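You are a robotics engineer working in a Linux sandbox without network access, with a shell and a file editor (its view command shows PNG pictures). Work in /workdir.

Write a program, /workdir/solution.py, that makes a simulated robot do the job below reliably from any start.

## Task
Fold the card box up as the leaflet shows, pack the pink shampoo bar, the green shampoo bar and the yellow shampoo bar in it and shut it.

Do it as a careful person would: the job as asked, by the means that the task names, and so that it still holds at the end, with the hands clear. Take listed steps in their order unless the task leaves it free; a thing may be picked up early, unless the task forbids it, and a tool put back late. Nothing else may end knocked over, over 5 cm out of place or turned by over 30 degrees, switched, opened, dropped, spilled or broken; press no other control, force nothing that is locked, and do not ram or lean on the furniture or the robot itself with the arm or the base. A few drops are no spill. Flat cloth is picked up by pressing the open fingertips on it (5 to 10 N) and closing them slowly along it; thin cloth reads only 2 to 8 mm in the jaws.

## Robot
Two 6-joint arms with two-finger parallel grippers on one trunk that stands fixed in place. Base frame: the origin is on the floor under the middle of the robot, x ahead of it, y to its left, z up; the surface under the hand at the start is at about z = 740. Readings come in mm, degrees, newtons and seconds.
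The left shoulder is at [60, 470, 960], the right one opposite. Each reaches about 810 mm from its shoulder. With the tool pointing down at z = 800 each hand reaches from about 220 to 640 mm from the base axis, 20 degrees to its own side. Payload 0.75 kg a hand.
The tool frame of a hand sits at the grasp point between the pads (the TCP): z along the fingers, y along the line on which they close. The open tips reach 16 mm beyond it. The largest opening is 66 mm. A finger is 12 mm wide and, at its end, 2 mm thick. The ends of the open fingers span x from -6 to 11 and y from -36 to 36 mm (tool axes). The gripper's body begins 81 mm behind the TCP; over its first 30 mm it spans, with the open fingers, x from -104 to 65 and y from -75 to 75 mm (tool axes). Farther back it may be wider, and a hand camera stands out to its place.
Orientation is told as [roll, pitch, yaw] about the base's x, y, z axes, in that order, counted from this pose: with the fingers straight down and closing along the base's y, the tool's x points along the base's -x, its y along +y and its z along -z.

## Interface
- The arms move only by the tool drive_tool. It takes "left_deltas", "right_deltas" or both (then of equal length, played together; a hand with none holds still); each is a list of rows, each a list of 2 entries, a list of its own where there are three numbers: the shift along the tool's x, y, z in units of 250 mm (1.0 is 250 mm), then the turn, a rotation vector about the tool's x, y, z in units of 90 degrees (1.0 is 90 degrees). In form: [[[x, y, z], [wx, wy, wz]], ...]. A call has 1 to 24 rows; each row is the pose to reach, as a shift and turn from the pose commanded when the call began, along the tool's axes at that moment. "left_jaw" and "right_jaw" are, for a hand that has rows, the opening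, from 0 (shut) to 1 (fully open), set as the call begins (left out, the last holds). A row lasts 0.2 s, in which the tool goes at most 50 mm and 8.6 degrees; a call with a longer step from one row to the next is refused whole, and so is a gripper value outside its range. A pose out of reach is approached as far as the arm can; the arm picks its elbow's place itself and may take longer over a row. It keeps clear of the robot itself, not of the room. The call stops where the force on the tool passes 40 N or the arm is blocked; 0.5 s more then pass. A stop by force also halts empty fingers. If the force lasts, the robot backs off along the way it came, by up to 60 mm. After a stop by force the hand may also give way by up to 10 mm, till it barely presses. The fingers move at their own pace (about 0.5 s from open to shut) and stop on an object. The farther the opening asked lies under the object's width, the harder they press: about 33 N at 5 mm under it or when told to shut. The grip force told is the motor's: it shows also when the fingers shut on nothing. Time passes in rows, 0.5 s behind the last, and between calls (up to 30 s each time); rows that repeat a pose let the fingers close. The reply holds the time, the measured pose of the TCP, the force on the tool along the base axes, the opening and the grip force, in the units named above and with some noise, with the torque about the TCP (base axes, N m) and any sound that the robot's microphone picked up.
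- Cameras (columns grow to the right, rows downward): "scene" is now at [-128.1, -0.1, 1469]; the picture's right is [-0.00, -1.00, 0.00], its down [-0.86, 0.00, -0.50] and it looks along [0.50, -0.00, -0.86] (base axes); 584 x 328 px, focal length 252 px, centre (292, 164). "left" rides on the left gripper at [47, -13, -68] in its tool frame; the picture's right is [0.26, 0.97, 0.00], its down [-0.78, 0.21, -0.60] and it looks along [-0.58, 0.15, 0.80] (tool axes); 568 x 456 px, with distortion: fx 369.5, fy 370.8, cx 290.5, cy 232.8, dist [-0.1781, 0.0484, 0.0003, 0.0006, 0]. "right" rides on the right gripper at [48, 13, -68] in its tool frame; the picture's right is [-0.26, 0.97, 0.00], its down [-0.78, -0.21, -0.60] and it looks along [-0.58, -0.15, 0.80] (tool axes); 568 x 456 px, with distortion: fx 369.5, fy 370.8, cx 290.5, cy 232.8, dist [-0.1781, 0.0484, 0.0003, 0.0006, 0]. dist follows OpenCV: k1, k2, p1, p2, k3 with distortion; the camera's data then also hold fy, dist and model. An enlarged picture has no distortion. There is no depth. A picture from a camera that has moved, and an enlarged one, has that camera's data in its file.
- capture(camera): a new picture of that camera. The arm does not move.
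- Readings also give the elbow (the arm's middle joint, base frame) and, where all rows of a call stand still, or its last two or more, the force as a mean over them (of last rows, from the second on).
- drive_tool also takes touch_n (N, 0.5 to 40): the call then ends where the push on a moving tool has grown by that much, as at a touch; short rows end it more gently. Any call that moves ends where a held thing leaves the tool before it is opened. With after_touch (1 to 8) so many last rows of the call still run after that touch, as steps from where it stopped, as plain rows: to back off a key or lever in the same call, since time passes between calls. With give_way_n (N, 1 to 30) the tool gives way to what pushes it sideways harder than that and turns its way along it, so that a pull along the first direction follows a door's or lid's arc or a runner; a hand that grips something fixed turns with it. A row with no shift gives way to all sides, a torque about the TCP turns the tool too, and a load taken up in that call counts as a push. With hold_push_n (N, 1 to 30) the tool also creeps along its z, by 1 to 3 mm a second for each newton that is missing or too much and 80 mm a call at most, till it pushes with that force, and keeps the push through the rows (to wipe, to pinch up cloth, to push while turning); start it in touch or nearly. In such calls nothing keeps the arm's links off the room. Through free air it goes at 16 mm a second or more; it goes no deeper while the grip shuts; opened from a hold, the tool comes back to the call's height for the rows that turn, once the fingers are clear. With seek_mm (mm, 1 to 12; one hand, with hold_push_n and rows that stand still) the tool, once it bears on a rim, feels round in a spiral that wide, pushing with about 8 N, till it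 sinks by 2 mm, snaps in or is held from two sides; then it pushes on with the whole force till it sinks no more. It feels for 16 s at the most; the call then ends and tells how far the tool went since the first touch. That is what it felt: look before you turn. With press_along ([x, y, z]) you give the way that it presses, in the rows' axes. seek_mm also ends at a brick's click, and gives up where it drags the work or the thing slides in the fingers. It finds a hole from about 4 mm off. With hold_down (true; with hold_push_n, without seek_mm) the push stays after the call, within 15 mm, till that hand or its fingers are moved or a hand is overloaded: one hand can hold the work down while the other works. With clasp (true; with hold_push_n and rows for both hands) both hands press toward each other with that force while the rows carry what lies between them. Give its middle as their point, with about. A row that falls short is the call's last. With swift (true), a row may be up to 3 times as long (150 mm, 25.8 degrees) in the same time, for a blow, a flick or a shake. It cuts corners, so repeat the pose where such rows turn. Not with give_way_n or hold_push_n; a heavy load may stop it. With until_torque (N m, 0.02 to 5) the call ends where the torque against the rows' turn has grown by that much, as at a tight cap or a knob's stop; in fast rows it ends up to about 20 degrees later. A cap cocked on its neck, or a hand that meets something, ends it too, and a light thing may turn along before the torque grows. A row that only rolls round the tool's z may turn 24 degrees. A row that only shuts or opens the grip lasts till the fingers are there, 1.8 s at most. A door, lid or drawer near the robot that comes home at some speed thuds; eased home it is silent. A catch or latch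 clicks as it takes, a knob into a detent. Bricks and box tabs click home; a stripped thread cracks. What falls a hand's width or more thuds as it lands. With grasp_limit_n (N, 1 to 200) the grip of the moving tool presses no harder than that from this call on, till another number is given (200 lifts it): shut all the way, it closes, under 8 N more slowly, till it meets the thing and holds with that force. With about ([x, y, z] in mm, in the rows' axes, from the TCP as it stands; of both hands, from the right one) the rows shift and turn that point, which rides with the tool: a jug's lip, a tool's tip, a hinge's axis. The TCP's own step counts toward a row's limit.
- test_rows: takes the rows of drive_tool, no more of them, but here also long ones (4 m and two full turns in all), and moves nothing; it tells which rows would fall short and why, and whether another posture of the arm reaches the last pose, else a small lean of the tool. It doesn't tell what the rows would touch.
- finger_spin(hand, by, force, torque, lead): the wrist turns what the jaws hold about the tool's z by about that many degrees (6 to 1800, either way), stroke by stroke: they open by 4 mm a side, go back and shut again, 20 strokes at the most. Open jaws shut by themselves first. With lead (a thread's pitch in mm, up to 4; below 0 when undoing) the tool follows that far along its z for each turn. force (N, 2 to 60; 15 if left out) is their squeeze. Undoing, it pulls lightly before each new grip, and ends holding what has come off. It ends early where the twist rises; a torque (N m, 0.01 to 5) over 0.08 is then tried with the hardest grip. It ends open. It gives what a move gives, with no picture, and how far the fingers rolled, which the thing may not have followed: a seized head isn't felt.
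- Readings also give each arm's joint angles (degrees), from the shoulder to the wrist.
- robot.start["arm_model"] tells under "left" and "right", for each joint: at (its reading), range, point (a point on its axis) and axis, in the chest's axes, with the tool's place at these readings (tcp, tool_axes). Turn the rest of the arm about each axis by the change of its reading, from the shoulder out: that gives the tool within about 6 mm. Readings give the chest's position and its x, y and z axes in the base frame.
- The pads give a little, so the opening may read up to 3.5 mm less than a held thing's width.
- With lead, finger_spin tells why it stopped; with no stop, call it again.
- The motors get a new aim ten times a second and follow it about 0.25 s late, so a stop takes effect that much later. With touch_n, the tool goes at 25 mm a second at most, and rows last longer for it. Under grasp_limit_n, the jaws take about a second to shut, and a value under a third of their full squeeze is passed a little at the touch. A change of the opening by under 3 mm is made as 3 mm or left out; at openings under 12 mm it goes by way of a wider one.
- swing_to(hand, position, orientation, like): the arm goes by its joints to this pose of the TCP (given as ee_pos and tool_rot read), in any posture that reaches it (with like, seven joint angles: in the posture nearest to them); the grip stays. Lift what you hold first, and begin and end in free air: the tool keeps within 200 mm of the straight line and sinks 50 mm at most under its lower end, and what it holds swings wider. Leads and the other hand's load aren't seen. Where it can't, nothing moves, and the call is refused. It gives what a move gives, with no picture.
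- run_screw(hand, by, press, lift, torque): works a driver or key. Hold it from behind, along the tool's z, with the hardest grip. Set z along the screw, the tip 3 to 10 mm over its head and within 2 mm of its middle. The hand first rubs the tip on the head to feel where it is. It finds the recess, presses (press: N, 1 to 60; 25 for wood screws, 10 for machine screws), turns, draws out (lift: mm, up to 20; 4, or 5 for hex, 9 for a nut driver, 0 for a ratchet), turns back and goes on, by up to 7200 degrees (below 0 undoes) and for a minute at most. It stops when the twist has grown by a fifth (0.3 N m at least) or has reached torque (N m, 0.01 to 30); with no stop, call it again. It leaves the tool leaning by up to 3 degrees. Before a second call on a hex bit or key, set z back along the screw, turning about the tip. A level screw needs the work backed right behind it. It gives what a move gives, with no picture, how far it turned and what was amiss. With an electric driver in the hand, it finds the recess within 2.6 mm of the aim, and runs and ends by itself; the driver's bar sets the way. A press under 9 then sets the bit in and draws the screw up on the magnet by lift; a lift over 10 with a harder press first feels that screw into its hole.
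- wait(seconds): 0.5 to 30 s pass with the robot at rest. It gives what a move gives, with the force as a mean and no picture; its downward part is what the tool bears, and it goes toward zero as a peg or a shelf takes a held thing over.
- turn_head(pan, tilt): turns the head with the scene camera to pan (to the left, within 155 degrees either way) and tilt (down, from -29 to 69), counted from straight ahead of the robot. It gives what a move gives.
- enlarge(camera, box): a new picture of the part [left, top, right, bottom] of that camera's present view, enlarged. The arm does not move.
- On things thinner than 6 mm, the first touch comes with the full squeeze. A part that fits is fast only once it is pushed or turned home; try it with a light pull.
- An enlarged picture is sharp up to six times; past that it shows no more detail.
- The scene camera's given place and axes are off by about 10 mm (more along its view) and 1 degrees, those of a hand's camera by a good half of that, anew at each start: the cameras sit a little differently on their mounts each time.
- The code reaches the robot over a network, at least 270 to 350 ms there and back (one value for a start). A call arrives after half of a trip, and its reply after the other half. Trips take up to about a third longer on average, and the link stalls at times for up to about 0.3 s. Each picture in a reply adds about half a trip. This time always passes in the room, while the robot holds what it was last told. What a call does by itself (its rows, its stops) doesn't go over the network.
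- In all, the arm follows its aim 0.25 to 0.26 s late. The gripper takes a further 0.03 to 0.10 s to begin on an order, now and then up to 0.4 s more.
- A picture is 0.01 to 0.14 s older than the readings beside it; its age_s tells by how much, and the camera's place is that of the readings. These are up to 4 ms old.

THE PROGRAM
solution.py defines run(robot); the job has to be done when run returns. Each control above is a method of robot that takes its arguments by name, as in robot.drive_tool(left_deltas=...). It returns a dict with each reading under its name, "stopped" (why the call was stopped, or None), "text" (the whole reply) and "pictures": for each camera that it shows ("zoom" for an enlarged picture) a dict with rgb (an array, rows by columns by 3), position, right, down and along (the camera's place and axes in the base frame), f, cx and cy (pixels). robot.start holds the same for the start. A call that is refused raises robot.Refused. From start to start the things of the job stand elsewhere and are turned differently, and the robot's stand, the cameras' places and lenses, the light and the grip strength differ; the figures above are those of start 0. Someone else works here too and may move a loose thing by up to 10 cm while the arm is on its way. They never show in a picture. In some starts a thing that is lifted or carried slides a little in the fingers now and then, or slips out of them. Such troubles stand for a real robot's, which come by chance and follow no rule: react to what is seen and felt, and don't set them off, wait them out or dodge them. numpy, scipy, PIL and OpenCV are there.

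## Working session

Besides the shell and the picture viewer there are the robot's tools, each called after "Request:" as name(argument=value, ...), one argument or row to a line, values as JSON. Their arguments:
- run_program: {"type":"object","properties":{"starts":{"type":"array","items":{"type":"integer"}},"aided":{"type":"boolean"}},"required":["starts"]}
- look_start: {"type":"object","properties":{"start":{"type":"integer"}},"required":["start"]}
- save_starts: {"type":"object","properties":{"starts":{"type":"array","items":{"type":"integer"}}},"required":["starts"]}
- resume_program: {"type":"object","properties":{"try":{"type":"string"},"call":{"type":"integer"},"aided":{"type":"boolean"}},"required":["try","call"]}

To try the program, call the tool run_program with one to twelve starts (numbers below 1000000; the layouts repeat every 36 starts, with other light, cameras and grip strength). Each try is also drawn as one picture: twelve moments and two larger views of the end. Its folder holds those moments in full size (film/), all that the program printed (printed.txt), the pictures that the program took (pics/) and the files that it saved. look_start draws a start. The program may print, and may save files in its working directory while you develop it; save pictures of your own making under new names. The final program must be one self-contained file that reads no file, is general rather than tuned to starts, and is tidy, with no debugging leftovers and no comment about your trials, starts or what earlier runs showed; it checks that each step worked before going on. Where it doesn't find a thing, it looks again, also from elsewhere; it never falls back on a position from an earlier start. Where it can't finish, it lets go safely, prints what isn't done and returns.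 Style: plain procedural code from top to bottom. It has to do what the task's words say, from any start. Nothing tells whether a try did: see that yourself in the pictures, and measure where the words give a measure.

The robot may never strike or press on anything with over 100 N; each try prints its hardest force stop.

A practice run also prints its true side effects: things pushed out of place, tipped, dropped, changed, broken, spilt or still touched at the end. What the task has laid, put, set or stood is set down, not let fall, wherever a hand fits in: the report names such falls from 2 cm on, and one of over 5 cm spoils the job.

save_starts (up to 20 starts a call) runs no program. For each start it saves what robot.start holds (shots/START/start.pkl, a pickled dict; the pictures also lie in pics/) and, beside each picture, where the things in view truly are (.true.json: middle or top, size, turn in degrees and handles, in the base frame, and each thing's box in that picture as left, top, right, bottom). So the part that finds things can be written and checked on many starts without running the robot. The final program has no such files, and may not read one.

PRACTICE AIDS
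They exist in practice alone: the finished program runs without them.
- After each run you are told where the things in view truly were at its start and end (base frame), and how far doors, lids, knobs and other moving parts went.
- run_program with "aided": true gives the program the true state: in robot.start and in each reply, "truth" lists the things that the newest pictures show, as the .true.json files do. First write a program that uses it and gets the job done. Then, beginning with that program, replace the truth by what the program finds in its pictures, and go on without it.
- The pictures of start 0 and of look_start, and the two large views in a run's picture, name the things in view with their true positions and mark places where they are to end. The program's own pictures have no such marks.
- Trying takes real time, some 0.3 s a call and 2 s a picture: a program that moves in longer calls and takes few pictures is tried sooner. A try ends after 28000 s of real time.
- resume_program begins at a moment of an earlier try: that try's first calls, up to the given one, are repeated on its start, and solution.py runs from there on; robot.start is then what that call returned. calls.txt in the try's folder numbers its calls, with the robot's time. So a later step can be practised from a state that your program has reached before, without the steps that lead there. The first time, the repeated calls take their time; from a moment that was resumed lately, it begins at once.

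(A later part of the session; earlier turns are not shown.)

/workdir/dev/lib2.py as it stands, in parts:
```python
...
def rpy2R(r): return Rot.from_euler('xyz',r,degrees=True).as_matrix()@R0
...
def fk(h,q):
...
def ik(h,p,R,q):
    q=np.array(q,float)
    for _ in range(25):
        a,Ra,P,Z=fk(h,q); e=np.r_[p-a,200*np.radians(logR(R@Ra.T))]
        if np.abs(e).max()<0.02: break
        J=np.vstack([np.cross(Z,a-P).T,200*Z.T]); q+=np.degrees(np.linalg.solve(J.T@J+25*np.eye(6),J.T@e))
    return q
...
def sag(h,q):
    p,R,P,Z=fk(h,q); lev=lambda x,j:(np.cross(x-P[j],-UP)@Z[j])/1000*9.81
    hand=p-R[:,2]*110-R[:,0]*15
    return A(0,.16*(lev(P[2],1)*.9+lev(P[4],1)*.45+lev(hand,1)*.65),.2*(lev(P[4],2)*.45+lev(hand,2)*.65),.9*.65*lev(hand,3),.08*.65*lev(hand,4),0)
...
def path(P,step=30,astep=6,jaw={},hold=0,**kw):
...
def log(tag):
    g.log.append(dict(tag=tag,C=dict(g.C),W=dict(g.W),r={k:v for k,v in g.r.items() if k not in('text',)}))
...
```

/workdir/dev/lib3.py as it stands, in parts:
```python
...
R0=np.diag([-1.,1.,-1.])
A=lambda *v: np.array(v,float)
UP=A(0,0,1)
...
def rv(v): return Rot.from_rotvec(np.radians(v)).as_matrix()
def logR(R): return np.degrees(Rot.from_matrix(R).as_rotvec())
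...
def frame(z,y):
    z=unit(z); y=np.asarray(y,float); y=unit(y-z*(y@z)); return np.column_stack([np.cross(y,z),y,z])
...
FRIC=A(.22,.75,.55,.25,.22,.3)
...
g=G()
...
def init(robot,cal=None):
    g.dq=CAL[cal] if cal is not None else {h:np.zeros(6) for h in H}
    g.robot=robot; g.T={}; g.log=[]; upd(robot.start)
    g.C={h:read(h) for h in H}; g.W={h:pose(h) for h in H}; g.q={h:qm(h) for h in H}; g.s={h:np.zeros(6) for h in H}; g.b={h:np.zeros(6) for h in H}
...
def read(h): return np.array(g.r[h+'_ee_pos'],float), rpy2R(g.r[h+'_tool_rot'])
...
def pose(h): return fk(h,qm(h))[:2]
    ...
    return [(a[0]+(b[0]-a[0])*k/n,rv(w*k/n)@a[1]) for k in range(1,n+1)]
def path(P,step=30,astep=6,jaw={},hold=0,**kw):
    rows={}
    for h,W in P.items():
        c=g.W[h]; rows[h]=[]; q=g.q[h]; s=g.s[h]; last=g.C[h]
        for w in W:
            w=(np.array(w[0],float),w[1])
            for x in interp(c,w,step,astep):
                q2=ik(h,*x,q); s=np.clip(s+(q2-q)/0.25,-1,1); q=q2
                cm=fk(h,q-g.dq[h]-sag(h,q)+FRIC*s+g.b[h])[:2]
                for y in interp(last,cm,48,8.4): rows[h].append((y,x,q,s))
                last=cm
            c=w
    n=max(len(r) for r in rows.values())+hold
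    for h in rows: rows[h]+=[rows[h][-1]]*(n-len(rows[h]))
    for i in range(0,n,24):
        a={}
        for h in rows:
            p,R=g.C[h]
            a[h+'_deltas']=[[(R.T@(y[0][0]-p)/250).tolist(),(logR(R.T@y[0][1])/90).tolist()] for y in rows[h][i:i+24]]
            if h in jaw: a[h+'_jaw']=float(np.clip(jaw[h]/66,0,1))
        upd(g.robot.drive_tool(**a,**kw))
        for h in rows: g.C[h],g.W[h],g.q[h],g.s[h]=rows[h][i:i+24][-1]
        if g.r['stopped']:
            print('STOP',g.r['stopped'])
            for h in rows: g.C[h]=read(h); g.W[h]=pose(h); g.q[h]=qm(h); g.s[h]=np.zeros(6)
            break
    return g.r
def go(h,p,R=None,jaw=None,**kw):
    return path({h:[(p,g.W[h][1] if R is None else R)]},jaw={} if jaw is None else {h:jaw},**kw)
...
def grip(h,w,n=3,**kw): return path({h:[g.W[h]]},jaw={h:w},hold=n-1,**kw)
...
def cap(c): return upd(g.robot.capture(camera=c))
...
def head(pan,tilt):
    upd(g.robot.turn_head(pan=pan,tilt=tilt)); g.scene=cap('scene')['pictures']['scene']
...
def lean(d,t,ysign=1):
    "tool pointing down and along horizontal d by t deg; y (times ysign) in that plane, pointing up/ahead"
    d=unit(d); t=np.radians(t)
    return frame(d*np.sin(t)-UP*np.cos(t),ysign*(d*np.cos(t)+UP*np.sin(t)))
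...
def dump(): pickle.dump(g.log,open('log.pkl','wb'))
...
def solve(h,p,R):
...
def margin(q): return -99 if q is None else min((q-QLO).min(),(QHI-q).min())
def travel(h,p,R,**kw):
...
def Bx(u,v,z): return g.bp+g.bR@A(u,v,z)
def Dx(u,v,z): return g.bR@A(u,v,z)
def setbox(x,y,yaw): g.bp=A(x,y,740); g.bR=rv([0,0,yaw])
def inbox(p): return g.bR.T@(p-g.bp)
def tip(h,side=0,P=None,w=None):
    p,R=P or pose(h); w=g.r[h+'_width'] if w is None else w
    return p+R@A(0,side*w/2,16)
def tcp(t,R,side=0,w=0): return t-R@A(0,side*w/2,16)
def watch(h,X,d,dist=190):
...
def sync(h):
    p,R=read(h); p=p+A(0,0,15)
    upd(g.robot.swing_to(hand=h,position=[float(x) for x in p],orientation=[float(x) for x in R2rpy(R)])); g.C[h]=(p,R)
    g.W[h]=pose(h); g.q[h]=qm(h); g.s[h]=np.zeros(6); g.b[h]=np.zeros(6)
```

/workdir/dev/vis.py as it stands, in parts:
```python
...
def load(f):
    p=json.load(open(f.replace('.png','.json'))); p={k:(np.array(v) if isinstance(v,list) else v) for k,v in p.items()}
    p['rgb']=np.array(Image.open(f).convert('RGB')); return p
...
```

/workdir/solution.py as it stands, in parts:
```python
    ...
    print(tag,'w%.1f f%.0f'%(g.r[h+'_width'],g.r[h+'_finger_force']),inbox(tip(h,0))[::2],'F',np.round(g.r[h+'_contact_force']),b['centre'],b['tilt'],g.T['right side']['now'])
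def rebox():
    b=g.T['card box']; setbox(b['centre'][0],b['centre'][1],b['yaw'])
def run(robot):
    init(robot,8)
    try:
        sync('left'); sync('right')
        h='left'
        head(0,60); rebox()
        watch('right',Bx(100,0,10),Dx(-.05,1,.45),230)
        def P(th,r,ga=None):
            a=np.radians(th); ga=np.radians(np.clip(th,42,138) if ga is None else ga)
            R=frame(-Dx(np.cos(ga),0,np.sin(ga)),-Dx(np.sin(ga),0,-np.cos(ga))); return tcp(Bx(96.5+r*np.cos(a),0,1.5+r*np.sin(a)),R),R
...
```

Request:
resume_program(
  try="019_start8",
  call=66,
  aided=true,
)

```text
start 8: the program ran to its end; ended at 216 s after 56 calls; force stops 1, the hardest at 40 N; side effects: bars board was pushed out of place; picture: runs/020_start8/film.png
truly, at the start (base frame, mm): card box middle [400.0, 9.0, 741.0], turned 172.0 degrees; shampoo bar middle [300.0, 353.0, 759.0], turned -102.0 degrees; card box inside top [400.0, 7.0, 743.0], turned 172.0 degrees; shampoo bar middle [386.0, 325.0, 759.0], turned -116.0 degrees; shampoo bar middle [471.0, 297.0, 759.0], turned -105.0 degrees; card box right side middle [282.0, 26.0, 741.0], turned to 0.0 degrees (shut 90.0, open 0.0); card box right back ear middle [269.0, -66.0, 741.0], turned to 0.0 degrees (shut 90.0, open 0.0); card box right front ear middle [297.0, 122.0, 741.0], turned to -0.0 degrees (shut 90.0, open 0.0); drying board middle [386.0, 325.0, 744.0], turned -108.0 degrees; card box back wall middle [387.0, -84.0, 741.0], turned to -0.0 degrees (shut 90.0, open 0.0); card box front wall middle [414.0, 102.0, 741.0], turned to -0.0 degrees (shut 90.0, open 0.0); card box right lid wing middle [265.0, -159.0, 741.0], turned to 0.0 degrees (shut 90.0, open 0.0); card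 box wall top middle [418.0, 128.0, 741.0], turned to -0.0 degrees (shut 90.0, open 0.0); card box inner wall middle [422.0, 153.0, 741.0], turned to 0.0 degrees (shut 90.0, open 0.0); card box lid middle [374.0, -172.0, 741.0], turned to 0.0 degrees (shut 90.0, open 0.0); card box left side middle [518.0, -8.0, 741.0], turned to 0.0 degrees (shut 90.0, open 0.0)
truly, at the end (base frame, mm): card box middle [300.0, 202.0, 754.0], turned -176.0 degrees; shampoo bar middle [297.0, 398.0, 759.0], turned -97.0 degrees; card box inside top [300.0, 200.0, 756.0], turned -176.0 degrees; shampoo bar middle [384.0, 376.0, 759.0], turned -112.0 degrees; shampoo bar middle [471.0, 353.0, 759.0], turned -101.0 degrees; card box lid flap middle [320.0, -65.0, 742.0], turned to 1.1 degrees (shut 90.0, open 0.0); card box lid middle [314.0, 19.0, 744.0], turned to 1.9 degrees (shut 90.0, open 0.0); card box left lid wing middle [423.0, 25.0, 745.0], turned to 1.3 degrees (shut 90.0, open 0.0); card box right lid wing middle [205.0, 8.0, 743.0], turned to 1.3 degrees (shut 90.0, open 0.0); card box left back ear middle [426.0, 118.0, 747.0], turned to 0.8 degrees (shut 90.0, open 0.0); card box back wall middle [307.0, 108.0, 746.0], turned to 2.2 degrees (shut 90.0, open 0.0); card box left side middle [419.0, 211.0, 756.0], turned to 0.6 degrees (shut 90.0, open 0.0); card box right back ear middle [200.0, 99.0, 764.0], turned to -0.6 degrees (shut 90.0, open 0.0); card box left front ear middle [411.0, 307.0, 765.0], turned to 1.0 degrees (shut 90.0, open 0.0); card box front wall middle [293.0, 295.0, 764.0], turned to 2.0 degrees (shut 90.0, open 0.0); card box right side middle [193.0, 192.0, 774.0], turned to 62.1 degrees (shut 90.0, open 0.0)
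truly, parts that move: card box right side turns from 90 (shut) to 0 (open) degrees: 0 at the start, 0 to 113.2 on the way, 62.1 at the end; card box right back ear turns from 90 (shut) to 0 (open) degrees: 0 at the start, -1.3 to 0.1 on the way, -0.6 at the end; card box right front ear turns from 90 (shut) to 0 (open) degrees: -0 at the start, -0.1 to 1.3 on the way, 1.3 at the end; card box back wall turns from 90 (shut) to 0 (open) degrees: -0 at the start, -2.6 to 2.6 on the way, 2.2 at the end; card box front wall turns from 90 (shut) to 0 (open) degrees: -0 at the start, -0 to 2 on the way, 2 at the end; card box right lid wing turns from 90 (shut) to 0 (open) degrees: 0 at the start, 0 to 1.3 on the way, 1.3 at the end; card box wall top turns from 90 (shut) to 0 (open) degrees: -0 at the start, -0 to 0.5 on the way, 0.5 at the end; card box inner wall turns from 90 (shut) to 0 (open) degrees: 0 at the start, 0 to 0.3 on the way, 0.3 at the end
in w22.3 f0 [123.9  14.3] F [-2.  5.  4.] [470.0, 4.0, 742.0] 0 26.0
grip w3.9 f16 [121.9  15.1] F [-4.  3.  6.] [470.0, 4.0, 741.0] 0 29.8
fold w2.5 f16 [96.3 33.6] F [-6.  8.  0.] [471.0, 4.0, 743.0] 1 86.0
open w25.6 f1 [97.3 33.5] F [-4.  3.  2.] [471.0, 4.0, 744.0] 2 69.0
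out w25.5 f0 [128.   71.3] F [-1.  1. -5.] [471.0, 5.0, 742.0] 0 43.6
in w22.5 f0 [118.2  22.6] F [-3.  6.  4.] [471.0, 5.0, 742.0] 0 43.6
grip w2.1 f17 [117.7  22.8] F [-3.  4.  2.] [471.0, 5.0, 742.0] 0 43.4
fold w5.0 f17 [94.2 35.2] F [ 4. -9.  3.] [472.0, 5.0, 742.0] 1 93.2
open w25.3 f0 [117.5  21.4] F [ 12. -15.  -3.] [472.0, 5.0, 742.0] 0 46.0
out w25.1 f0 [108.4  82.9] F [-0.  1. -4.] [501.0, -17.0, 742.0] 0 49.6
in w22.1 f0 [118.  26.] F [-4.  6.  4.] [501.0, -17.0, 742.0] 0 49.6
grip w2.1 f17 [117.2  26.4] F [-4.  6.  5.] [501.0, -17.0, 742.0] 0 49.2
STOP stopped in row 20 (left hand): the held thing left the tool; the commanded pose is now the measured one
fold w0.0 f25 [121.5  28.6] F [ 10. -12.  -2.] [474.0, 22.0, 742.0] 0 47.9
open w10.0 f0 [120.1  36.8] F [ 3. -2. -4.] [474.0, 22.0, 742.0] 0 47.9
STOP stopped in row 24 (left hand): the force on the tool passed its limit at 40 N (the readings are from after the stop); the commanded pose is now the measured one
out w13.2 f0 [235.6  40.4] F [ 3. -3. -4.] [474.0, 21.0, 742.0] 0 47.9
in w22.2 f0 [115.9  31.5] F [-3.  5.  4.] [474.0, 21.0, 742.0] 0 47.9
grip w2.2 f17 [114.7  30.1] F [-1.  2.  2.] [479.0, 18.0, 742.0] 0 48.4
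fold w3.8 f16 [195.4 238.8] F [-8. 11.  2.] [323.0, 179.0, 880.0] 61 94.4
open w9.4 f0 [202.3  51.4] F [ 5. -5. -3.] [300.0, 202.0, 754.0] 5 94.4
out w9.4 f0 [ 55.  189.1] F [-10.  11.  -2.] [300.0, 202.0, 754.0] 5 62.1
```

```bash
cd /workdir
cat > t3.py <<'EOF'
import sys,pickle; sys.path.insert(0,'dev')
from lib2 import *
np.set_printoptions(precision=3,suppress=True,linewidth=200)
L=pickle.load(open('runs/012_start8/log.pkl','rb'))
for h in H:
    X=[];Y=[];Gs=[]
    for l in L:
        if l['tag'][0]!=h: continue
        r=l['r']; p,R=np.array(r[h+'_ee_pos']),rpy2R(r[h+'_tool_rot']); q=ik(h,p,R,np.delete(r[h+'_joint angles'],2)); qc=ik(h,*l['C'][h],q)
        if np.abs(qc-q).max()>4: continue
        a,_,P,Z=fk(h,q); tau=np.cross(Z,(a-P)/1000)@r[h+'_contact_force']+Z@r[h+'_wrist_torque']
        X.append(q-qc); Y.append(tau); Gs.append(sag(h,q))
    X,Y,Gs=map(np.array,(X,Y,Gs))
    for j in range(6):
        Am=np.c_[X[:,j],Gs[:,j],np.ones(len(X))]; c=np.linalg.lstsq(Am,Y[:,j],rcond=None)[0]
        print(h,j,len(X),'Nm/deg',c,'kp',round(c[0]*57.3),'res',(Am@c-Y[:,j]).std().round(3),'sd',Y[:,j].std().round(3))
EOF
python3 t3.py; cat geo.py | head -40
```

```text
import json,numpy as np,collections
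acc=collections.defaultdict(list)
for s in range(36):
    T={}
    for c in ['scene','left','right']:
        for t in json.load(open(f'shots/{s}/pics/000_{c}.true.json'))['things']: T[t['name']]=t
    if 'card box' not in T: print('no',s);continue
    b=T['card box']; c=np.array(b['centre']); y=np.radians(b['yaw'])
    R=np.array([[np.cos(y),np.sin(y),0],[-np.sin(y),np.cos(y),0],[0,0,1]])
    fw=[(n,(R@(np.array(t['centre'])-c)).round()) for n,t in T.items() if n in('card box front wall','card box back wall')]
    if s in (0,12,17,26): print(s,b['yaw'],fw)
    for n,t in T.items():
        if n.startswith('card box '):
            for k in ('centre','pivot','top'):
                if k in t: acc[n,k].append(R@(np.array(t[k])-c))
            if 'handles' in t: acc[n,'h'].append(R@(np.array(t['handles'][0])-c))
            if 'axis' in t: acc[n,'ax'].append(R@np.array(t['axis']))
for k in sorted(acc):
    a=np.array(acc[k]); print(k,len(a),a.mean(0).round(1),a.std(0).round(1))Traceback (most recent call last):
  File "/workdir/t3.py", line 4, in <module>
    L=pickle.load(open('runs/012_start8/log.pkl','rb'))
                  ~~~~^^^^^^^^^^^^^^^^^^^^^^^^^^^^^^^^
FileNotFoundError: [Errno 2] No such file or directory: 'runs/012_start8/log.pkl'
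```

```bash
cd /workdir && ls runs/*/log.pkl -la; ls runs/012_start8 runs/011_start8; sed -i "s#runs/012_start8/log.pkl#runs/013_start8/log.pkl#" t3.py; python3 t3.py
```

```text
-rw-r--r-- 1 agent agent   277767 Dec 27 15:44 runs/009_start1/log.pkl
-rw-r--r-- 1 agent agent 29301826 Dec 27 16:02 runs/013_start0/log.pkl
-rw-r--r-- 1 agent agent 29301412 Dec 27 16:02 runs/013_start8/log.pkl
-rw-r--r-- 1 agent agent        5 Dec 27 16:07 runs/014_start8/log.pkl
-rw-r--r-- 1 agent agent        5 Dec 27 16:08 runs/015_start8/log.pkl
-rw-r--r-- 1 agent agent        5 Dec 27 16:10 runs/016_start8/log.pkl
-rw-r--r-- 1 agent agent        5 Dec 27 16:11 runs/017_start8/log.pkl
-rw-r--r-- 1 agent agent        5 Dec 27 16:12 runs/018_start8/log.pkl
-rw-r--r-- 1 agent agent        5 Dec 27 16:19 runs/019_start8/log.pkl
-rw-r--r-- 1 agent agent        5 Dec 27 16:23 runs/020_start8/log.pkl
runs/011_start8:
calls.txt
film
film.png
pics
printed.txt
solution.py

runs/012_start8:
calls.txt
film
film.png
pics
printed.txt
solution.py
left 0 18 Nm/deg [ 0.636  0.    -0.128] kp 36 res 0.625 sd 0.641
left 1 18 Nm/deg [ 0.224  0.554 -0.243] kp 13 res 0.807 sd 0.819
left 2 18 Nm/deg [  1.901  23.473 -13.163] kp 109 res 2.281 sd 2.64
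left 3 18 Nm/deg [-0.109 -0.039 -0.08 ] kp -6 res 0.169 sd 0.175
left 4 18 Nm/deg [  2.242 -54.207  -0.037] kp 128 res 1.723 sd 1.944
left 5 18 Nm/deg [ 0.11   0.    -0.029] kp 6 res 0.075 sd 0.092
right 0 18 Nm/deg [0.987 0.    0.144] kp 57 res 0.603 sd 0.682
right 1 18 Nm/deg [ 0.31   0.742 -0.6  ] kp 18 res 0.932 sd 0.958
right 2 18 Nm/deg [ 4.267 -2.074  1.007] kp 244 res 1.703 sd 2.518
right 3 18 Nm/deg [ 0.098  0.118 -0.128] kp 6 res 0.185 sd 0.186
right 4 18 Nm/deg [ -1.031 -77.644   0.123] kp -59 res 1.582 sd 1.744
right 5 18 Nm/deg [0.193 0.    0.   ] kp 11 res 0.043 sd 0.099
```

```bash
cd /workdir && sed -i "s#runs/013_start8/log.pkl#runs/009_start1/log.pkl#" t3.py; python3 t3.py
```

```text
left 0 109 Nm/deg [ 0.65   0.    -0.061] kp 37 res 0.474 sd 0.524
left 1 109 Nm/deg [ 0.27   0.154 -0.092] kp 15 res 0.706 sd 0.731
left 2 109 Nm/deg [ 3.132 -1.885 -0.372] kp 179 res 0.964 sd 1.963
left 3 109 Nm/deg [-0.044  0.29  -0.023] kp -3 res 0.225 sd 0.229
left 4 109 Nm/deg [-1.796 12.944  0.021] kp -103 res 1.153 sd 1.285
left 5 109 Nm/deg [ 0.05   0.    -0.003] kp 3 res 0.06 sd 0.067
right 0 115 Nm/deg [ 0.361  0.    -0.047] kp 21 res 0.73 sd 0.736
right 1 115 Nm/deg [ 0.055  0.791 -0.577] kp 3 res 0.751 sd 0.778
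right 2 115 Nm/deg [ 2.687 -4.396  1.096] kp 154 res 1.134 sd 2.236
right 3 115 Nm/deg [-0.114  0.251  0.015] kp -7 res 0.247 sd 0.254
right 4 115 Nm/deg [-2.53   9.902 -0.089] kp -145 res 1.328 sd 1.636
right 5 115 Nm/deg [ 0.051  0.    -0.005] kp 3 res 0.061 sd 0.065
```

```bash
cd /workdir && python3 - <<'EOF'
s=open('dev/lib3.py').read()
s=s.replace("def path(P,step=30,astep=6,jaw={},hold=0,**kw):","KP=A(250,265,227,10,37,10)\ndef ff(h,q,F):\n    p,R,P,Z=fk(h,q); return np.degrees(np.cross(Z,(p+16*R[:,2]-P)/1000)@F/KP)\ndef path(P,step=30,astep=6,jaw={},hold=0,force={},**kw):")
s=s.replace("q2=ik(h,*x,q); s=","q2=solve(h,*x); assert margin(q2)>0,('reach',h,x[0],q2)\n                if q2[4]<12 or abs(q2[3]-q[3])>60: q2=ik(h,*x,q)\n                s=")
s=s.replace("cm=fk(h,q-g.dq[h]-sag(h,q)+FRIC*s+g.b[h])","cm=fk(h,q-g.dq[h]-sag(h,q)+FRIC*s+g.b[h]+(ff(h,q,force[h]) if h in force else 0))")
s=s.replace("        for h in rows: g.C[h],g.W[h],g.q[h],g.s[h]=rows[h][i:i+24][-1]\n","        for h in rows: g.C[h],g.W[h],g.q[h],g.s[h]=rows[h][i:i+24][-1]\n        g.log.append(dict(C=dict(g.C),W=dict(g.W),force=force,r={k:v for k,v in g.r.items() if k not in('text','pictures')}))\n")
s+='''
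def rebox():
    b=g.T['card box']; setbox(b['centre'][0],b['centre'][1],b['yaw'])
def st(tag,h,*names):
    b=g.T['card box']
    print(tag,'w%.1f f%.0f'%(g.r[h+'_width'],g.r[h+'_finger_force']),inbox(tip(h,1)),inbox(tip(h,-1)),'F',np.round(g.r[h+'_contact_force']),b['centre'],b['yaw'],b['tilt'],[g.T[n]['now'] for n in names])
def sc(t): return np.sin(np.radians(t)),np.cos(np.radians(t))
def pick(h,p,R):
    "R or R turned half round its z, whichever is nearer the middle of the last joint"
    c=[R,R@np.diag([-1.,-1,1])]; return min(c,key=lambda R:abs(solve(h,p,R)[5]))
'''
open('dev/lib3.py','w').write(s)
EOF
cat > dev/e9.py <<'EOF'
def drag(h,at,to):
    p=Bx(*at,3); R=lean(p*A(1,1,0)-A(60,470*(1 if h=='left' else -1),0),15); R=pick(h,p,R)
    travel(h,tcp(p+UP*60,R),R,jaw={h:0}); go(h,tcp(p+UP*5,R)); go(h,tcp(p,R),force={h:-UP*15},hold=1); st('pressed',h)
    d=A(*to,740)-g.bp
    go(h,tcp(p+d,R),force={h:-UP*15},step=15,hold=1); st('dragged',h)
    go(h,tip(h)-16*R[:,2]+UP*60)
def side(h,sg,name):
    rebox()
    s=1 if (pick(h,Bx(sg*100,0,20),frame(-UP,Dx(sg,0,0)))[:,1]@Dx(sg,0,0))>0 else -1
    RR=lambda t:frame(Dx(sg*sc(t)[0],0,-sc(t)[1]),s*Dx(sg,0,0))
    def P(u,t,w,z): return tcp(Bx(sg*u,0,z),RR(t),-s,w),RR(t)
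    F={h:-UP*24}
    travel(h,*P(81,-1.5,66,70),jaw={h:66}); go(h,*P(81,-1.5,66,8)); go(h,*P(81,-1.5,66,2.5),force=F,hold=2); st('down',h,name)
    go(h,*P(81,-1.5,62,2.5),jaw=0,hold=7,force=F,grasp_limit_n=12); st('close',h,name)
    for t in (10,20,30,38):
        go(h,*P(81,t,g.r[h+'_width'],2.5),force=F,hold=1,astep=2); st('t%d'%t,h,name)
        if g.r[h+'_finger_force']<2 or g.r[h+'_width']<30: break
    cap('left')
    go(h,*P(81,t,g.r[h+'_width'],9)); go(h,*P(78,t,66,12),jaw=66,grasp_limit_n=200)
    go(h,*P(78,0,66,55)); st('up',h,name); cap('left')
    def Q(th,r,t): return tcp(Bx(sg*(96.5+r*sc(th)[1]),0,1.5+r*sc(th)[0]),RR(t)),RR(t)
    rebox(); a=g.T[name]['now']; zt=max(6,45*sc(a)[0]-20); u=(96.5+45*sc(a)[1]+96.5+(zt-4)/np.tan(np.radians(a)))/2
    go(h,tcp(Bx(sg*u,0,55),RR(0)),RR(0),jaw=50); go(h,tcp(Bx(sg*u,0,zt),RR(0))); st('straddle',h,name)
    grip(h,0,4); st('shut',h,name); cap('left')
    dep=45*sc(a)[0]-zt
    go(h,*Q(90,45-dep,0),step=4,hold=2); st('risen',h,name); cap('left')
    path({h:[Q(90+t,45-dep,t) for t in range(5,25,5)]},hold=1); st('tilted',h,name)
    grip(h,40); go(h,*Q(90,70,0)); st('free',h,name); cap('left')
    rebox(); a=g.T[name]['now']; zt=45*sc(a)[0]-24; u=(96.5+45*sc(a)[1]+96.5+(zt-2)/np.tan(np.radians(a)))/2
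    go(h,tcp(Bx(sg*u,0,55),RR(0)),RR(0),jaw=50); go(h,tcp(Bx(sg*u,0,zt),RR(0))); st('straddle',h,name)
    go(h,*Q(90,21,0),jaw=0,step=4,hold=2); st('risen',h,name)
    path({h:[Q(90+t,21,t) for t in range(5,50,5)]},hold=1); st('tilted',h,name); cap('left')
    path({h:[Q(90+t,21,t) for t in range(40,-5,-5)]},hold=1); st('back',h,name)
    grip(h,40); go(h,*Q(90,70,0)); st('free',h,name); cap('left')
def run(robot):
    init(robot,8); setbox(400.3,9.2,171.6)
    try:
        sync('left'); sync('right')
        travel('left',[330,400,1000],R0)
        head(-15,55)
        drag('right',(0,40),(360,-190)); rebox()
        watch('left',Bx(0,0,10),Dx(0,-1,.5),330)
        side('right',1,'right side')
        side('right',-1,'left side')
    finally: dump()
EOF
cat dev/lib3.py dev/e9.py > solution.py
```

```text
(no output)
```

Request:
run_program(
  starts=[8],
  aided=true,
)

```text
start 8: the program crashed; ended at 65 s after 35 calls; force stops 0; side effects: none; picture: runs/021_start8/film.png
truly, at the start (base frame, mm): card box middle [400.0, 9.0, 741.0], turned 172.0 degrees; shampoo bar middle [300.0, 353.0, 759.0], turned -102.0 degrees; card box inside top [400.0, 7.0, 743.0], turned 172.0 degrees; shampoo bar middle [386.0, 325.0, 759.0], turned -116.0 degrees; shampoo bar middle [471.0, 297.0, 759.0], turned -105.0 degrees; card box right side middle [282.0, 26.0, 741.0], turned to 0.0 degrees (shut 90.0, open 0.0); card box right back ear middle [269.0, -66.0, 741.0], turned to 0.0 degrees (shut 90.0, open 0.0); card box right front ear middle [297.0, 122.0, 741.0], turned to -0.0 degrees (shut 90.0, open 0.0); drying board middle [386.0, 325.0, 744.0], turned -108.0 degrees; card box back wall middle [387.0, -84.0, 741.0], turned to -0.0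 degrees (shut 90.0, open 0.0); card box front wall middle [414.0, 102.0, 741.0], turned to -0.0 degrees (shut 90.0, open 0.0); card box right lid wing middle [265.0, -159.0, 741.0], turned to 0.0 degrees (shut 90.0, open 0.0); card box wall top middle [418.0, 128.0, 741.0], turned to -0.0 degrees (shut 90.0, open 0.0); card box inner wall middle [422.0, 153.0, 741.0], turned to 0.0 degrees (shut 90.0, open 0.0); card box lid middle [374.0, -172.0, 741.0], turned to 0.0 degrees (shut 90.0, open 0.0); card box left side middle [518.0, -8.0, 741.0], turned to 0.0 degrees (shut 90.0, open 0.0)
truly, at the end (base frame, mm): card box middle [364.0, -172.0, 742.0], turned 169.0 degrees; shampoo bar middle [300.0, 353.0, 759.0], turned -102.0 degrees; card box inside top [364.0, -174.0, 743.0], turned 169.0 degrees; shampoo bar middle [386.0, 325.0, 759.0], turned -116.0 degrees; shampoo bar middle [471.0, 297.0, 759.0], turned -105.0 degrees; card box inner wall middle [391.0, -29.0, 742.0], turned to -0.0 degrees (shut 90.0, open 0.0); card box wall top middle [386.0, -54.0, 742.0], turned to -0.0 degrees (shut 90.0, open 0.0); card box front wall middle [381.0, -79.0, 742.0], turned to 0.1 degrees (shut 90.0, open 0.0); card box left side middle [481.0, -194.0, 742.0], turned to 0.2 degrees (shut 90.0, open 0.0); card box left front ear middle [499.0, -99.0, 742.0], turned to 0.3 degrees (shut 90.0, open 0.0); card box back wall middle [346.0, -265.0, 742.0], turned to 0.0 degrees (shut 90.0, open 0.0); card box left back ear middle [463.0, -286.0, 742.0], turned to 0.1 degrees (shut 90.0, open 0.0); card box right front ear middle [265.0, -55.0, 742.0], turned to 0.1 degrees (shut 90.0, open 0.0); card box right side middle [247.0, -150.0, 742.0], turned to 0.3 degrees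 (shut 90.0, open 0.0); card box lid middle [330.0, -352.0, 742.0], turned to -0.0 degrees (shut 90.0, open 0.0); card box left lid wing middle [436.0, -375.0, 742.0], turned to 0.0 degrees (shut 90.0, open 0.0)
truly, parts that move: card box right side turns from 90 (shut) to 0 (open) degrees: 0 at the start, 0 to 0.3 on the way, 0.3 at the end; card box right back ear turns from 90 (shut) to 0 (open) degrees: 0 at the start, 0 to 0.1 on the way, 0.1 at the end; card box right front ear turns from 90 (shut) to 0 (open) degrees: -0 at the start, -0 to 0.1 on the way, 0.1 at the end; card box back wall turns from 90 (shut) to 0 (open) degrees: -0 at the start, -0 to 0.1 on the way, 0 at the end; card box front wall turns from 90 (shut) to 0 (open) degrees: -0 at the start, -0 to 0.1 on the way, 0.1 at the end; card box right lid wing turns from 90 (shut) to 0 (open) degrees: 0 at the start, 0 to 0 on the way, 0 at the end; card box wall top turns from 90 (shut) to 0 (open) degrees: -0 at the start, -0 to -0 on the way, -0 at the end; card box inner wall turns from 90 (shut) to 0 (open) degrees: 0 at the start, 0 to 0 on the way, -0 at the end
pressed w0.0 f25 [ 1.1 40.7  6.7] [ 1.1 40.7  6.7] F [ 1.  1. 20.] [400.0, 9.0, 741.0] 172.0 0 []
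dragged w0.0 f25 [ 16.9 239.3   5.4] [ 16.9 239.3   5.4] F [4. 8. 8.] [365.0, -170.0, 741.0] 169.0 0 []
down w66.0 f0 [147.4   0.8  14.5] [81.4  0.8 16.5] F [1. 1. 3.] [364.0, -172.0, 742.0] 169.0 0 [0.3]
close w36.0 f0 [133.1   2.5  14.3] [97.1  2.  15.1] F [-1. -3.  2.] [364.0, -172.0, 742.0] 169.0 0 [0.3]
t10 w0.0 f21 [94.4  0.9 19.6] [94.4  0.9 19.6] F [-4. -5.  2.] [364.0, -172.0, 742.0] 169.0 0 [0.3]
up w66.0 f0 [140.1 -11.2  87.7] [ 74.1 -11.4  88.8] F [ 4.  6. -2.] [364.0, -172.0, 742.0] 169.0 0 [0.3]
straddle w49.9 f0 [181.7 -10.4  76.9] [131.9 -10.9  78.4] F [1. 1. 2.] [364.0, -172.0, 742.0] 169.0 0 [0.3]
shut w0.0 f26 [156.7 -10.2  77.1] [156.7 -10.2  77.1] F [-0. -0.  1.] [364.0, -172.0, 742.0] 169.0 0 [0.3]
risen w0.0 f26 [-57.1 -14.1 130.1] [-57.1 -14.1 130.1] F [-7. -5.  0.] [364.0, -172.0, 742.0] 169.0 0 [0.3]
tilted w0.0 f26 [-76.  -12.  128.3] [-76.  -12.  128.3] F [-10.  -6.  -1.] [364.0, -172.0, 742.0] 169.0 0 [0.3]
free w40.0 f0 [-36.5 -11.5 148.1] [-76.5 -12.3 149.3] F [ 8.  7. -1.] [364.0, -172.0, 742.0] 169.0 0 [0.3]
Traceback (most recent call last):
  File "solution.py", line 233, in run
    side('right',1,'right side')
    ~~~~^^^^^^^^^^^^^^^^^^^^^^^^
  File "solution.py", line 220, in side
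    go(h,tcp(Bx(sg*u,0,55),RR(0)),RR(0),jaw=50); go(h,tcp(Bx(sg*u,0,zt),RR(0))); st('straddle',h,name)
    ~~^^^^^^^^^^^^^^^^^^^^^^^^^^^^^^^^^^^^^^^^^
  File "solution.py", line 98, in go
    return path({h:[(p,g.W[h][1] if R is None else R)]},jaw={} if jaw is None else {h:jaw},**kw)
  File "solution.py", line 74, in path
    q2=solve(h,*x); assert margin(q2)>0,('reach',h,x[0],q2)
                           ^^^^^^^^^^^^
AssertionError: ('reach', 'right', array([ 619.5, -221.7,  825.1]), None)
```

```bash
cd /workdir && cat > dev/e10.py <<'EOF'
def rows_to(h,L):
    p,R=g.C[h]; return [[(R.T@(a-p)/250).tolist(),(logR(R.T@b)/90).tolist()] for a,b in L]
def run(robot):
    init(robot)
    sync('left'); sync('right')
    travel('left',[330,400,1000],R0); travel('right',[330,-200,900],R0)
    h='right'
    for name,R in (('yaw0',R0),('yaw90',rv([0,0,90])@R0),('yaw-90',rv([0,0,-90])@R0),('yaw170',rv([0,0,170])@R0)):
        travel('right',[330,-200,900],R)
        L=[(tcp(A(x,-200,742),R),R) for x in range(340,100,-10)]
        r=robot.test_rows(right_deltas=rows_to(h,L)); print(name,{k:v for k,v in r.items() if k!='text'}.keys(),r['text'][:700])
    R=rv([0,0,90])@R0; travel('right',[330,-200,900],R)
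    L=[(tcp(A(200,-200,z),R),R) for z in range(860,740,-5)]
    print(robot.test_rows(right_deltas=rows_to(h,L))['text'][:700])
    travel('left',[300,100,900],R0); travel('right',[300,-200,900],R0)
    L=[(A(300,y,900),R0) for y in range(-150,90,10)]
    print(robot.test_rows(right_deltas=rows_to(h,L))['text'][:700])
EOF
cat dev/lib3.py dev/e10.py > solution.py
```

```text
(no output)
```

Request:
run_program(
  starts=[8],
  aided=true,
)

```text
start 8: the program ran to its end; ended at 43 s after 19 calls; force stops 0; side effects: none; picture: runs/022_start8/film.png
truly, at the start (base frame, mm): card box middle [400.0, 9.0, 741.0], turned 172.0 degrees; shampoo bar middle [300.0, 353.0, 759.0], turned -102.0 degrees; card box inside top [400.0, 7.0, 743.0], turned 172.0 degrees; shampoo bar middle [386.0, 325.0, 759.0], turned -116.0 degrees; shampoo bar middle [471.0, 297.0, 759.0], turned -105.0 degrees; card box right side middle [282.0, 26.0, 741.0], turned to 0.0 degrees (shut 90.0, open 0.0); card box right back ear middle [269.0, -66.0, 741.0], turned to 0.0 degrees (shut 90.0, open 0.0); card box right front ear middle [297.0, 122.0, 741.0], turned to -0.0 degrees (shut 90.0, open 0.0); drying board middle [386.0, 325.0, 744.0], turned -108.0 degrees; card box back wall middle [387.0, -84.0, 741.0], turned to -0.0 degrees (shut 90.0, open 0.0); card box front wall middle [414.0, 102.0, 741.0], turned to -0.0 degrees (shut 90.0, open 0.0); card box right lid wing middle [265.0, -159.0, 741.0], turned to 0.0 degrees (shut 90.0, open 0.0); card box wall top middle [418.0, 128.0, 741.0], turned to -0.0 degrees (shut 90.0, open 0.0); card box inner wall middle [422.0, 153.0, 741.0], turned to 0.0 degrees (shut 90.0, open 0.0); card box lid middle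 [374.0, -172.0, 741.0], turned to 0.0 degrees (shut 90.0, open 0.0); card box left side middle [518.0, -8.0, 741.0], turned to 0.0 degrees (shut 90.0, open 0.0)
truly, at the end (base frame, mm): card box middle [400.0, 9.0, 741.0], turned 172.0 degrees; shampoo bar middle [300.0, 353.0, 759.0], turned -102.0 degrees; card box inside top [400.0, 7.0, 743.0], turned 172.0 degrees; shampoo bar middle [386.0, 325.0, 759.0], turned -116.0 degrees; shampoo bar middle [471.0, 297.0, 759.0], turned -105.0 degrees; card box right front ear middle [297.0, 122.0, 741.0], turned to -0.0 degrees (shut 90.0, open 0.0); card box right lid wing middle [265.0, -159.0, 741.0], turned to 0.0 degrees (shut 90.0, open 0.0); card box right side middle [282.0, 26.0, 741.0], turned to 0.0 degrees (shut 90.0, open 0.0); card box lid middle [374.0, -172.0, 741.0], turned to 0.0 degrees (shut 90.0, open 0.0); card box lid flap middle [361.0, -256.0, 741.0], turned to 0.0 degrees (shut 90.0, open 0.0); card box front wall middle [414.0, 102.0, 741.0], turned to -0.0 degrees (shut 90.0, open 0.0); card box wall top middle [418.0, 128.0, 741.0], turned to -0.0 degrees (shut 90.0, open 0.0); card box inner wall middle [422.0, 153.0, 741.0], turned to 0.0 degrees (shut 90.0, open 0.0); card box right back ear middle [269.0, -66.0, 741.0], turned to 0.0 degrees (shut 90.0, open 0.0); card box back wall middle [387.0, -84.0, 741.0], turned to -0.0 degrees (shut 90.0, open 0.0); card box left lid wing middle [481.0, -191.0, 741.0], turned to 0.0 degrees (shut 90.0, open 0.0)
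truly, parts that move: card box right side turns from 90 (shut) to 0 (open) degrees: 0 at the start, 0 to 0 on the way, 0 at the end; card box right back ear turns from 90 (shut) to 0 (open) degrees: 0 at the start, 0 to 0 on the way, 0 at the end; card box right front ear turns from 90 (shut) to 0 (open) degrees: -0 at the start, -0 to -0 on the way, -0 at the end; card box back wall turns from 90 (shut) to 0 (open) degrees: -0 at the start, -0 to -0 on the way, -0 at the end; card box front wall turns from 90 (shut) to 0 (open) degrees: -0 at the start, -0 to -0 on the way, -0 at the end; card box right lid wing turns from 90 (shut) to 0 (open) degrees: 0 at the start, 0 to 0 on the way, 0 at the end; card box wall top turns from 90 (shut) to 0 (open) degrees: -0 at the start, -0 to -0 on the way, -0 at the end; card box inner wall turns from 90 (shut) to 0 (open) degrees: 0 at the start, 0 to 0 on the way, 0 at the end
yaw0 dict_keys(['stopped', 'right hand would fall short', 'truth', 'pictures']) right hand would fall short: row 12, 13, 14, 15, 16, 17, 18, 19, 20, 21, 22, 23, 24 (row 12: the arm would meet the robot's body; short by 8.0 mm and 0.0 degrees; no clear posture reaches the last pose from here)
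yaw90 dict_keys(['stopped', 'right hand would fall short', 'truth', 'pictures']) right hand would fall short: row 10, 11, 12, 13, 14, 15, 16, 17, 18, 19, 20, 21, 22, 23, 24 (row 10: the arm would meet the robot's body; short by 4.0 mm and 0.0 degrees; no clear posture reaches the last pose from here)
yaw-90 dict_keys(['stopped', 'right hand would fall short', 'truth', 'pictures']) right hand would fall short: row 10, 11, 12, 13, 14, 15, 16, 17, 18, 19, 20, 21, 22, 23, 24 (row 10: the arm would meet the robot's body; short by 4.0 mm and 0.0 degrees; no clear posture reaches the last pose from here)
yaw170 dict_keys(['stopped', 'right hand would fall short', 'truth', 'pictures']) right hand would fall short: row 14, 15, 16, 17, 18, 19, 20, 21, 22, 23, 24 (row 14: the arm would meet the robot's body; short by 7.0 mm and 0.0 degrees; no clear posture reaches the last pose from here)
right hand would fall short: row 7, 8, 9, 10, 11, 12, 13, 14, 15, 16, 17, 18, 19, 20, 21, 22, 23, 24 (row 7: the arm would meet the robot's body; short by 8.0 mm and 0.0 degrees; no clear posture reaches the last pose from here)
right hand would fall short: row 18, 19, 20, 21, 22, 23, 24 (row 18: the arm would meet the other arm; short by 7.0 mm and 0.0 degrees; no clear posture reaches the last pose from here; it does with the tool turned by [30.0, 0.0, 0.0] degrees about the base axes)
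```

```bash
cd /workdir
python3 - <<'EOF'
s=open('/workdir/dev/e9.py').read()
i=s.index("def run(robot)")
s=s[:i]+'''def twist(h,at,az,deg,N=15):
    rebox(); p=Bx(*at,3); R=pick(h,p,frame(-UP,Dx(sc(az)[1],sc(az)[0],0))); F={h:-UP*N}
    travel(h,tcp(p+UP*40,R),R,jaw={h:66}); go(h,tcp(p+UP*5,R)); go(h,tcp(p,R),force=F,hold=1); st('pressed',h)
    c=Bx(0,40,3)
    path({h:[(tcp(c+rv([0,0,a])@(p-c),rv([0,0,a])@R),rv([0,0,a])@R) for a in np.linspace(0,deg,8)]},force=F,hold=1); st('twisted %d'%deg,h)
    go(h,pose(h)[0]+UP*50)
def run(robot):
    init(robot,8); setbox(400.3,9.2,171.6)
    try:
        sync('left'); sync('right')
        travel('left',[330,400,1000],R0)
        head(-15,55)
        drag('right',(0,40),(385,-215)); rebox()
        twist('right',(0,0),0,20)
        twist('right',(0,68),0,-20)
        twist('right',(-55,62),0,20)
        twist('right',(-119,20),90,-20)
        twist('right',(-119,20),90,(180-g.T['card box']['yaw']+180)%360-180)
        rebox(); drag('right',(0,0),(390,-200)); rebox()
        watch('left',Bx(0,0,10),Dx(0,-1,.5),330)
        side('right',1,'right side')
        rebox(); drag('right',(0,0),(340,-200)); rebox()
        side('right',-1,'left side')
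    finally: dump()
'''
open('/workdir/dev/e9.py','w').write(s)
EOF
cat dev/lib3.py dev/e9.py > solution.py
```

```text
(no output)
```

Request:
run_program(
  starts=[8],
  aided=true,
)

```text
start 8: the program crashed; ended at 164 s after 90 calls; force stops 3, the hardest at 40 N; side effects: none; picture: runs/023_start8/film.png
truly, at the start (base frame, mm): card box middle [400.0, 9.0, 741.0], turned 172.0 degrees; shampoo bar middle [300.0, 353.0, 759.0], turned -102.0 degrees; card box inside top [400.0, 7.0, 743.0], turned 172.0 degrees; shampoo bar middle [386.0, 325.0, 759.0], turned -116.0 degrees; shampoo bar middle [471.0, 297.0, 759.0], turned -105.0 degrees; card box right side middle [282.0, 26.0, 741.0], turned to 0.0 degrees (shut 90.0, open 0.0); card box right back ear middle [269.0, -66.0, 741.0], turned to 0.0 degrees (shut 90.0, open 0.0); card box right front ear middle [297.0, 122.0, 741.0], turned to -0.0 degrees (shut 90.0, open 0.0); drying board middle [386.0, 325.0, 744.0], turned -108.0 degrees; card box back wall middle [387.0, -84.0, 741.0], turned to -0.0 degrees (shut 90.0, open 0.0); card box front wall middle [414.0, 102.0, 741.0], turned to -0.0 degrees (shut 90.0, open 0.0); card box right lid wing middle [265.0, -159.0, 741.0], turned to 0.0 degrees (shut 90.0, open 0.0); card box wall top middle [418.0, 128.0, 741.0], turned to -0.0 degrees (shut 90.0, open 0.0); card box inner wall middle [422.0, 153.0, 741.0], turned to 0.0 degrees (shut 90.0, open 0.0); card box lid middle [374.0, -172.0, 741.0], turned to 0.0 degrees (shut 90.0, open 0.0); card box left side middle [518.0, -8.0, 741.0], turned to 0.0 degrees (shut 90.0, open 0.0)
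truly, at the end (base frame, mm): card box middle [351.0, -205.0, 742.0], turned 174.0 degrees; shampoo bar middle [300.0, 353.0, 759.0], turned -102.0 degrees; card box inside top [351.0, -207.0, 743.0], turned 174.0 degrees; shampoo bar middle [386.0, 325.0, 759.0], turned -116.0 degrees; card box left side middle [470.0, -218.0, 742.0], turned to 0.1 degrees (shut 90.0, open 0.0); card box left front ear middle [480.0, -121.0, 742.0], turned to 0.4 degrees (shut 90.0, open 0.0); card box left back ear middle [460.0, -311.0, 742.0], turned to 0.6 degrees (shut 90.0, open 0.0); card box inner wall middle [367.0, -60.0, 742.0], turned to 0.0 degrees (shut 90.0, open 0.0); card box wall top middle [364.0, -86.0, 742.0], turned to -0.0 degrees (shut 90.0, open 0.0); card box front wall middle [361.0, -111.0, 742.0], turned to 0.2 degrees (shut 90.0, open 0.0); card box back wall middle [342.0, -299.0, 742.0], turned to 0.0 degrees (shut 90.0, open 0.0); card box left lid wing middle [441.0, -402.0, 742.0], turned to 0.1 degrees (shut 90.0, open 0.0); card box right front ear middle [243.0, -97.0, 744.0], turned to 0.2 degrees (shut 90.0, open 0.0); card box lid middle [332.0, -387.0, 742.0], turned to -0.0 degrees (shut 90.0, open 0.0); card box right side middle [233.0, -193.0, 744.0], turned to 5.4 degrees (shut 90.0, open 0.0); card box right back ear middle [224.0, -286.0, 744.0], turned to 0.3 degrees (shut 90.0, open 0.0)
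truly, parts that move: card box right side turns from 90 (shut) to 0 (open) degrees: 0 at the start, 0 to 15.2 on the way, 5.4 at the end; card box right back ear turns from 90 (shut) to 0 (open) degrees: 0 at the start, 0 to 0.3 on the way, 0.3 at the end; card box right front ear turns from 90 (shut) to 0 (open) degrees: -0 at the start, -0 to 0.2 on the way, 0.2 at the end; card box back wall turns from 90 (shut) to 0 (open) degrees: -0 at the start, -0 to 0.3 on the way, 0 at the end; card box front wall turns from 90 (shut) to 0 (open) degrees: -0 at the start, -0 to 0.3 on the way, 0.2 at the end; card box right lid wing turns from 90 (shut) to 0 (open) degrees: 0 at the start, 0 to 0 on the way, 0 at the end; card box wall top turns from 90 (shut) to 0 (open) degrees: -0 at the start, -0.1 to -0 on the way, -0 at the end; card box inner wall turns from 90 (shut) to 0 (open) degrees: 0 at the start, 0 to 0 on the way, 0 at the end
 [5.4]
STOP stopped in row 3 (right hand): the force on the tool passed its limit at 40 N (the readings are from after the stop); the commanded pose is now the measured one
straddle w50.1 f0 [27.1  1.6  5.8] [-23.    1.8   6.2] F [-1.  0.  2.] [375.0, -202.0, 741.0] 174.0 0 [5.4]
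risen w0.0 f26 [92.7 -3.9 28.7] [92.7 -3.9 28.7] F [ 4.  5. -4.] [376.0, -202.0, 741.0] 174.0 0 [5.4]
tilted w0.0 f26 [78.1 -5.2 23. ] [78.1 -5.2 23. ] F [-6. -4.  3.] [376.0, -202.0, 741.0] 174.0 0 [5.4]
back w0.0 f26 [91.1 -3.1 28.2] [91.1 -3.1 28.2] F [ 5.  5. -3.] [376.0, -202.0, 741.0] 174.0 0 [5.4]
free w40.0 f0 [112.5  -2.5  77.8] [72.5 -2.8 78.7] F [ 1. -1. -4.] [376.0, -202.0, 741.0] 174.0 0 [5.4]
pressed w0.0 f26 [ 1.2 -0.3  5.7] [ 1.2 -0.3  5.7] F [-2.  0. 16.] [376.0, -202.0, 741.0] 174.0 0 []
dragged w0.0 f25 [33.8  7.4  5.7] [33.8  7.4  5.7] F [7. 4. 2.] [346.0, -205.0, 741.0] 176.0 0 []
STOP stopped in row 3 (right hand): the force on the tool passed its limit at 40 N (the readings are from after the stop); the commanded pose is now the measured one
down w65.8 f0 [-79.2  -0.9   6.2] [-145.    -0.8    4.3] F [ 0. -0.  2.] [345.0, -206.0, 741.0] 176.0 0 [0.3]
close w59.7 f9 [-80.7  -0.8   6.1] [-140.3   -1.     4.6] F [ 1.  3. 24.] [346.0, -206.0, 741.0] 176.0 0 [0.5]
t10 w58.8 f10 [-78.5  -0.2   6.3] [-136.6    1.    15.8] F [ 9.  5. 11.] [344.0, -204.0, 741.0] 175.0 0 [15.0]
t20 w33.9 f0 [-80.3   0.3   6.3] [-112.6    2.2   16.5] F [ 1.  0. 11.] [346.0, -204.0, 741.0] 174.0 0 [0.1]
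up w66.0 f0 [-80.9  -3.8  64.9] [-146.9   -4.4   66.4] F [-6. -4.  0.] [351.0, -205.0, 742.0] 174.0 0 [0.1]
Traceback (most recent call last):
  File "solution.py", line 247, in run
    side('right',-1,'left side')
    ~~~~^^^^^^^^^^^^^^^^^^^^^^^^
  File "solution.py", line 213, in side
    go(h,tcp(Bx(sg*u,0,55),RR(0)),RR(0),jaw=50); go(h,tcp(Bx(sg*u,0,zt),RR(0))); st('straddle',h,name)
    ~~^^^^^^^^^^^^^^^^^^^^^^^^^^^^^^^^^^^^^^^^^
  File "solution.py", line 98, in go
    return path({h:[(p,g.W[h][1] if R is None else R)]},jaw={} if jaw is None else {h:jaw},**kw)
  File "solution.py", line 74, in path
    q2=solve(h,*x); assert margin(q2)>0,('reach',h,x[0],q2)
                           ^^^^^^^^^^^^
AssertionError: ('reach', 'right', array([ 630.8, -232.8,  811. ]), None)
```

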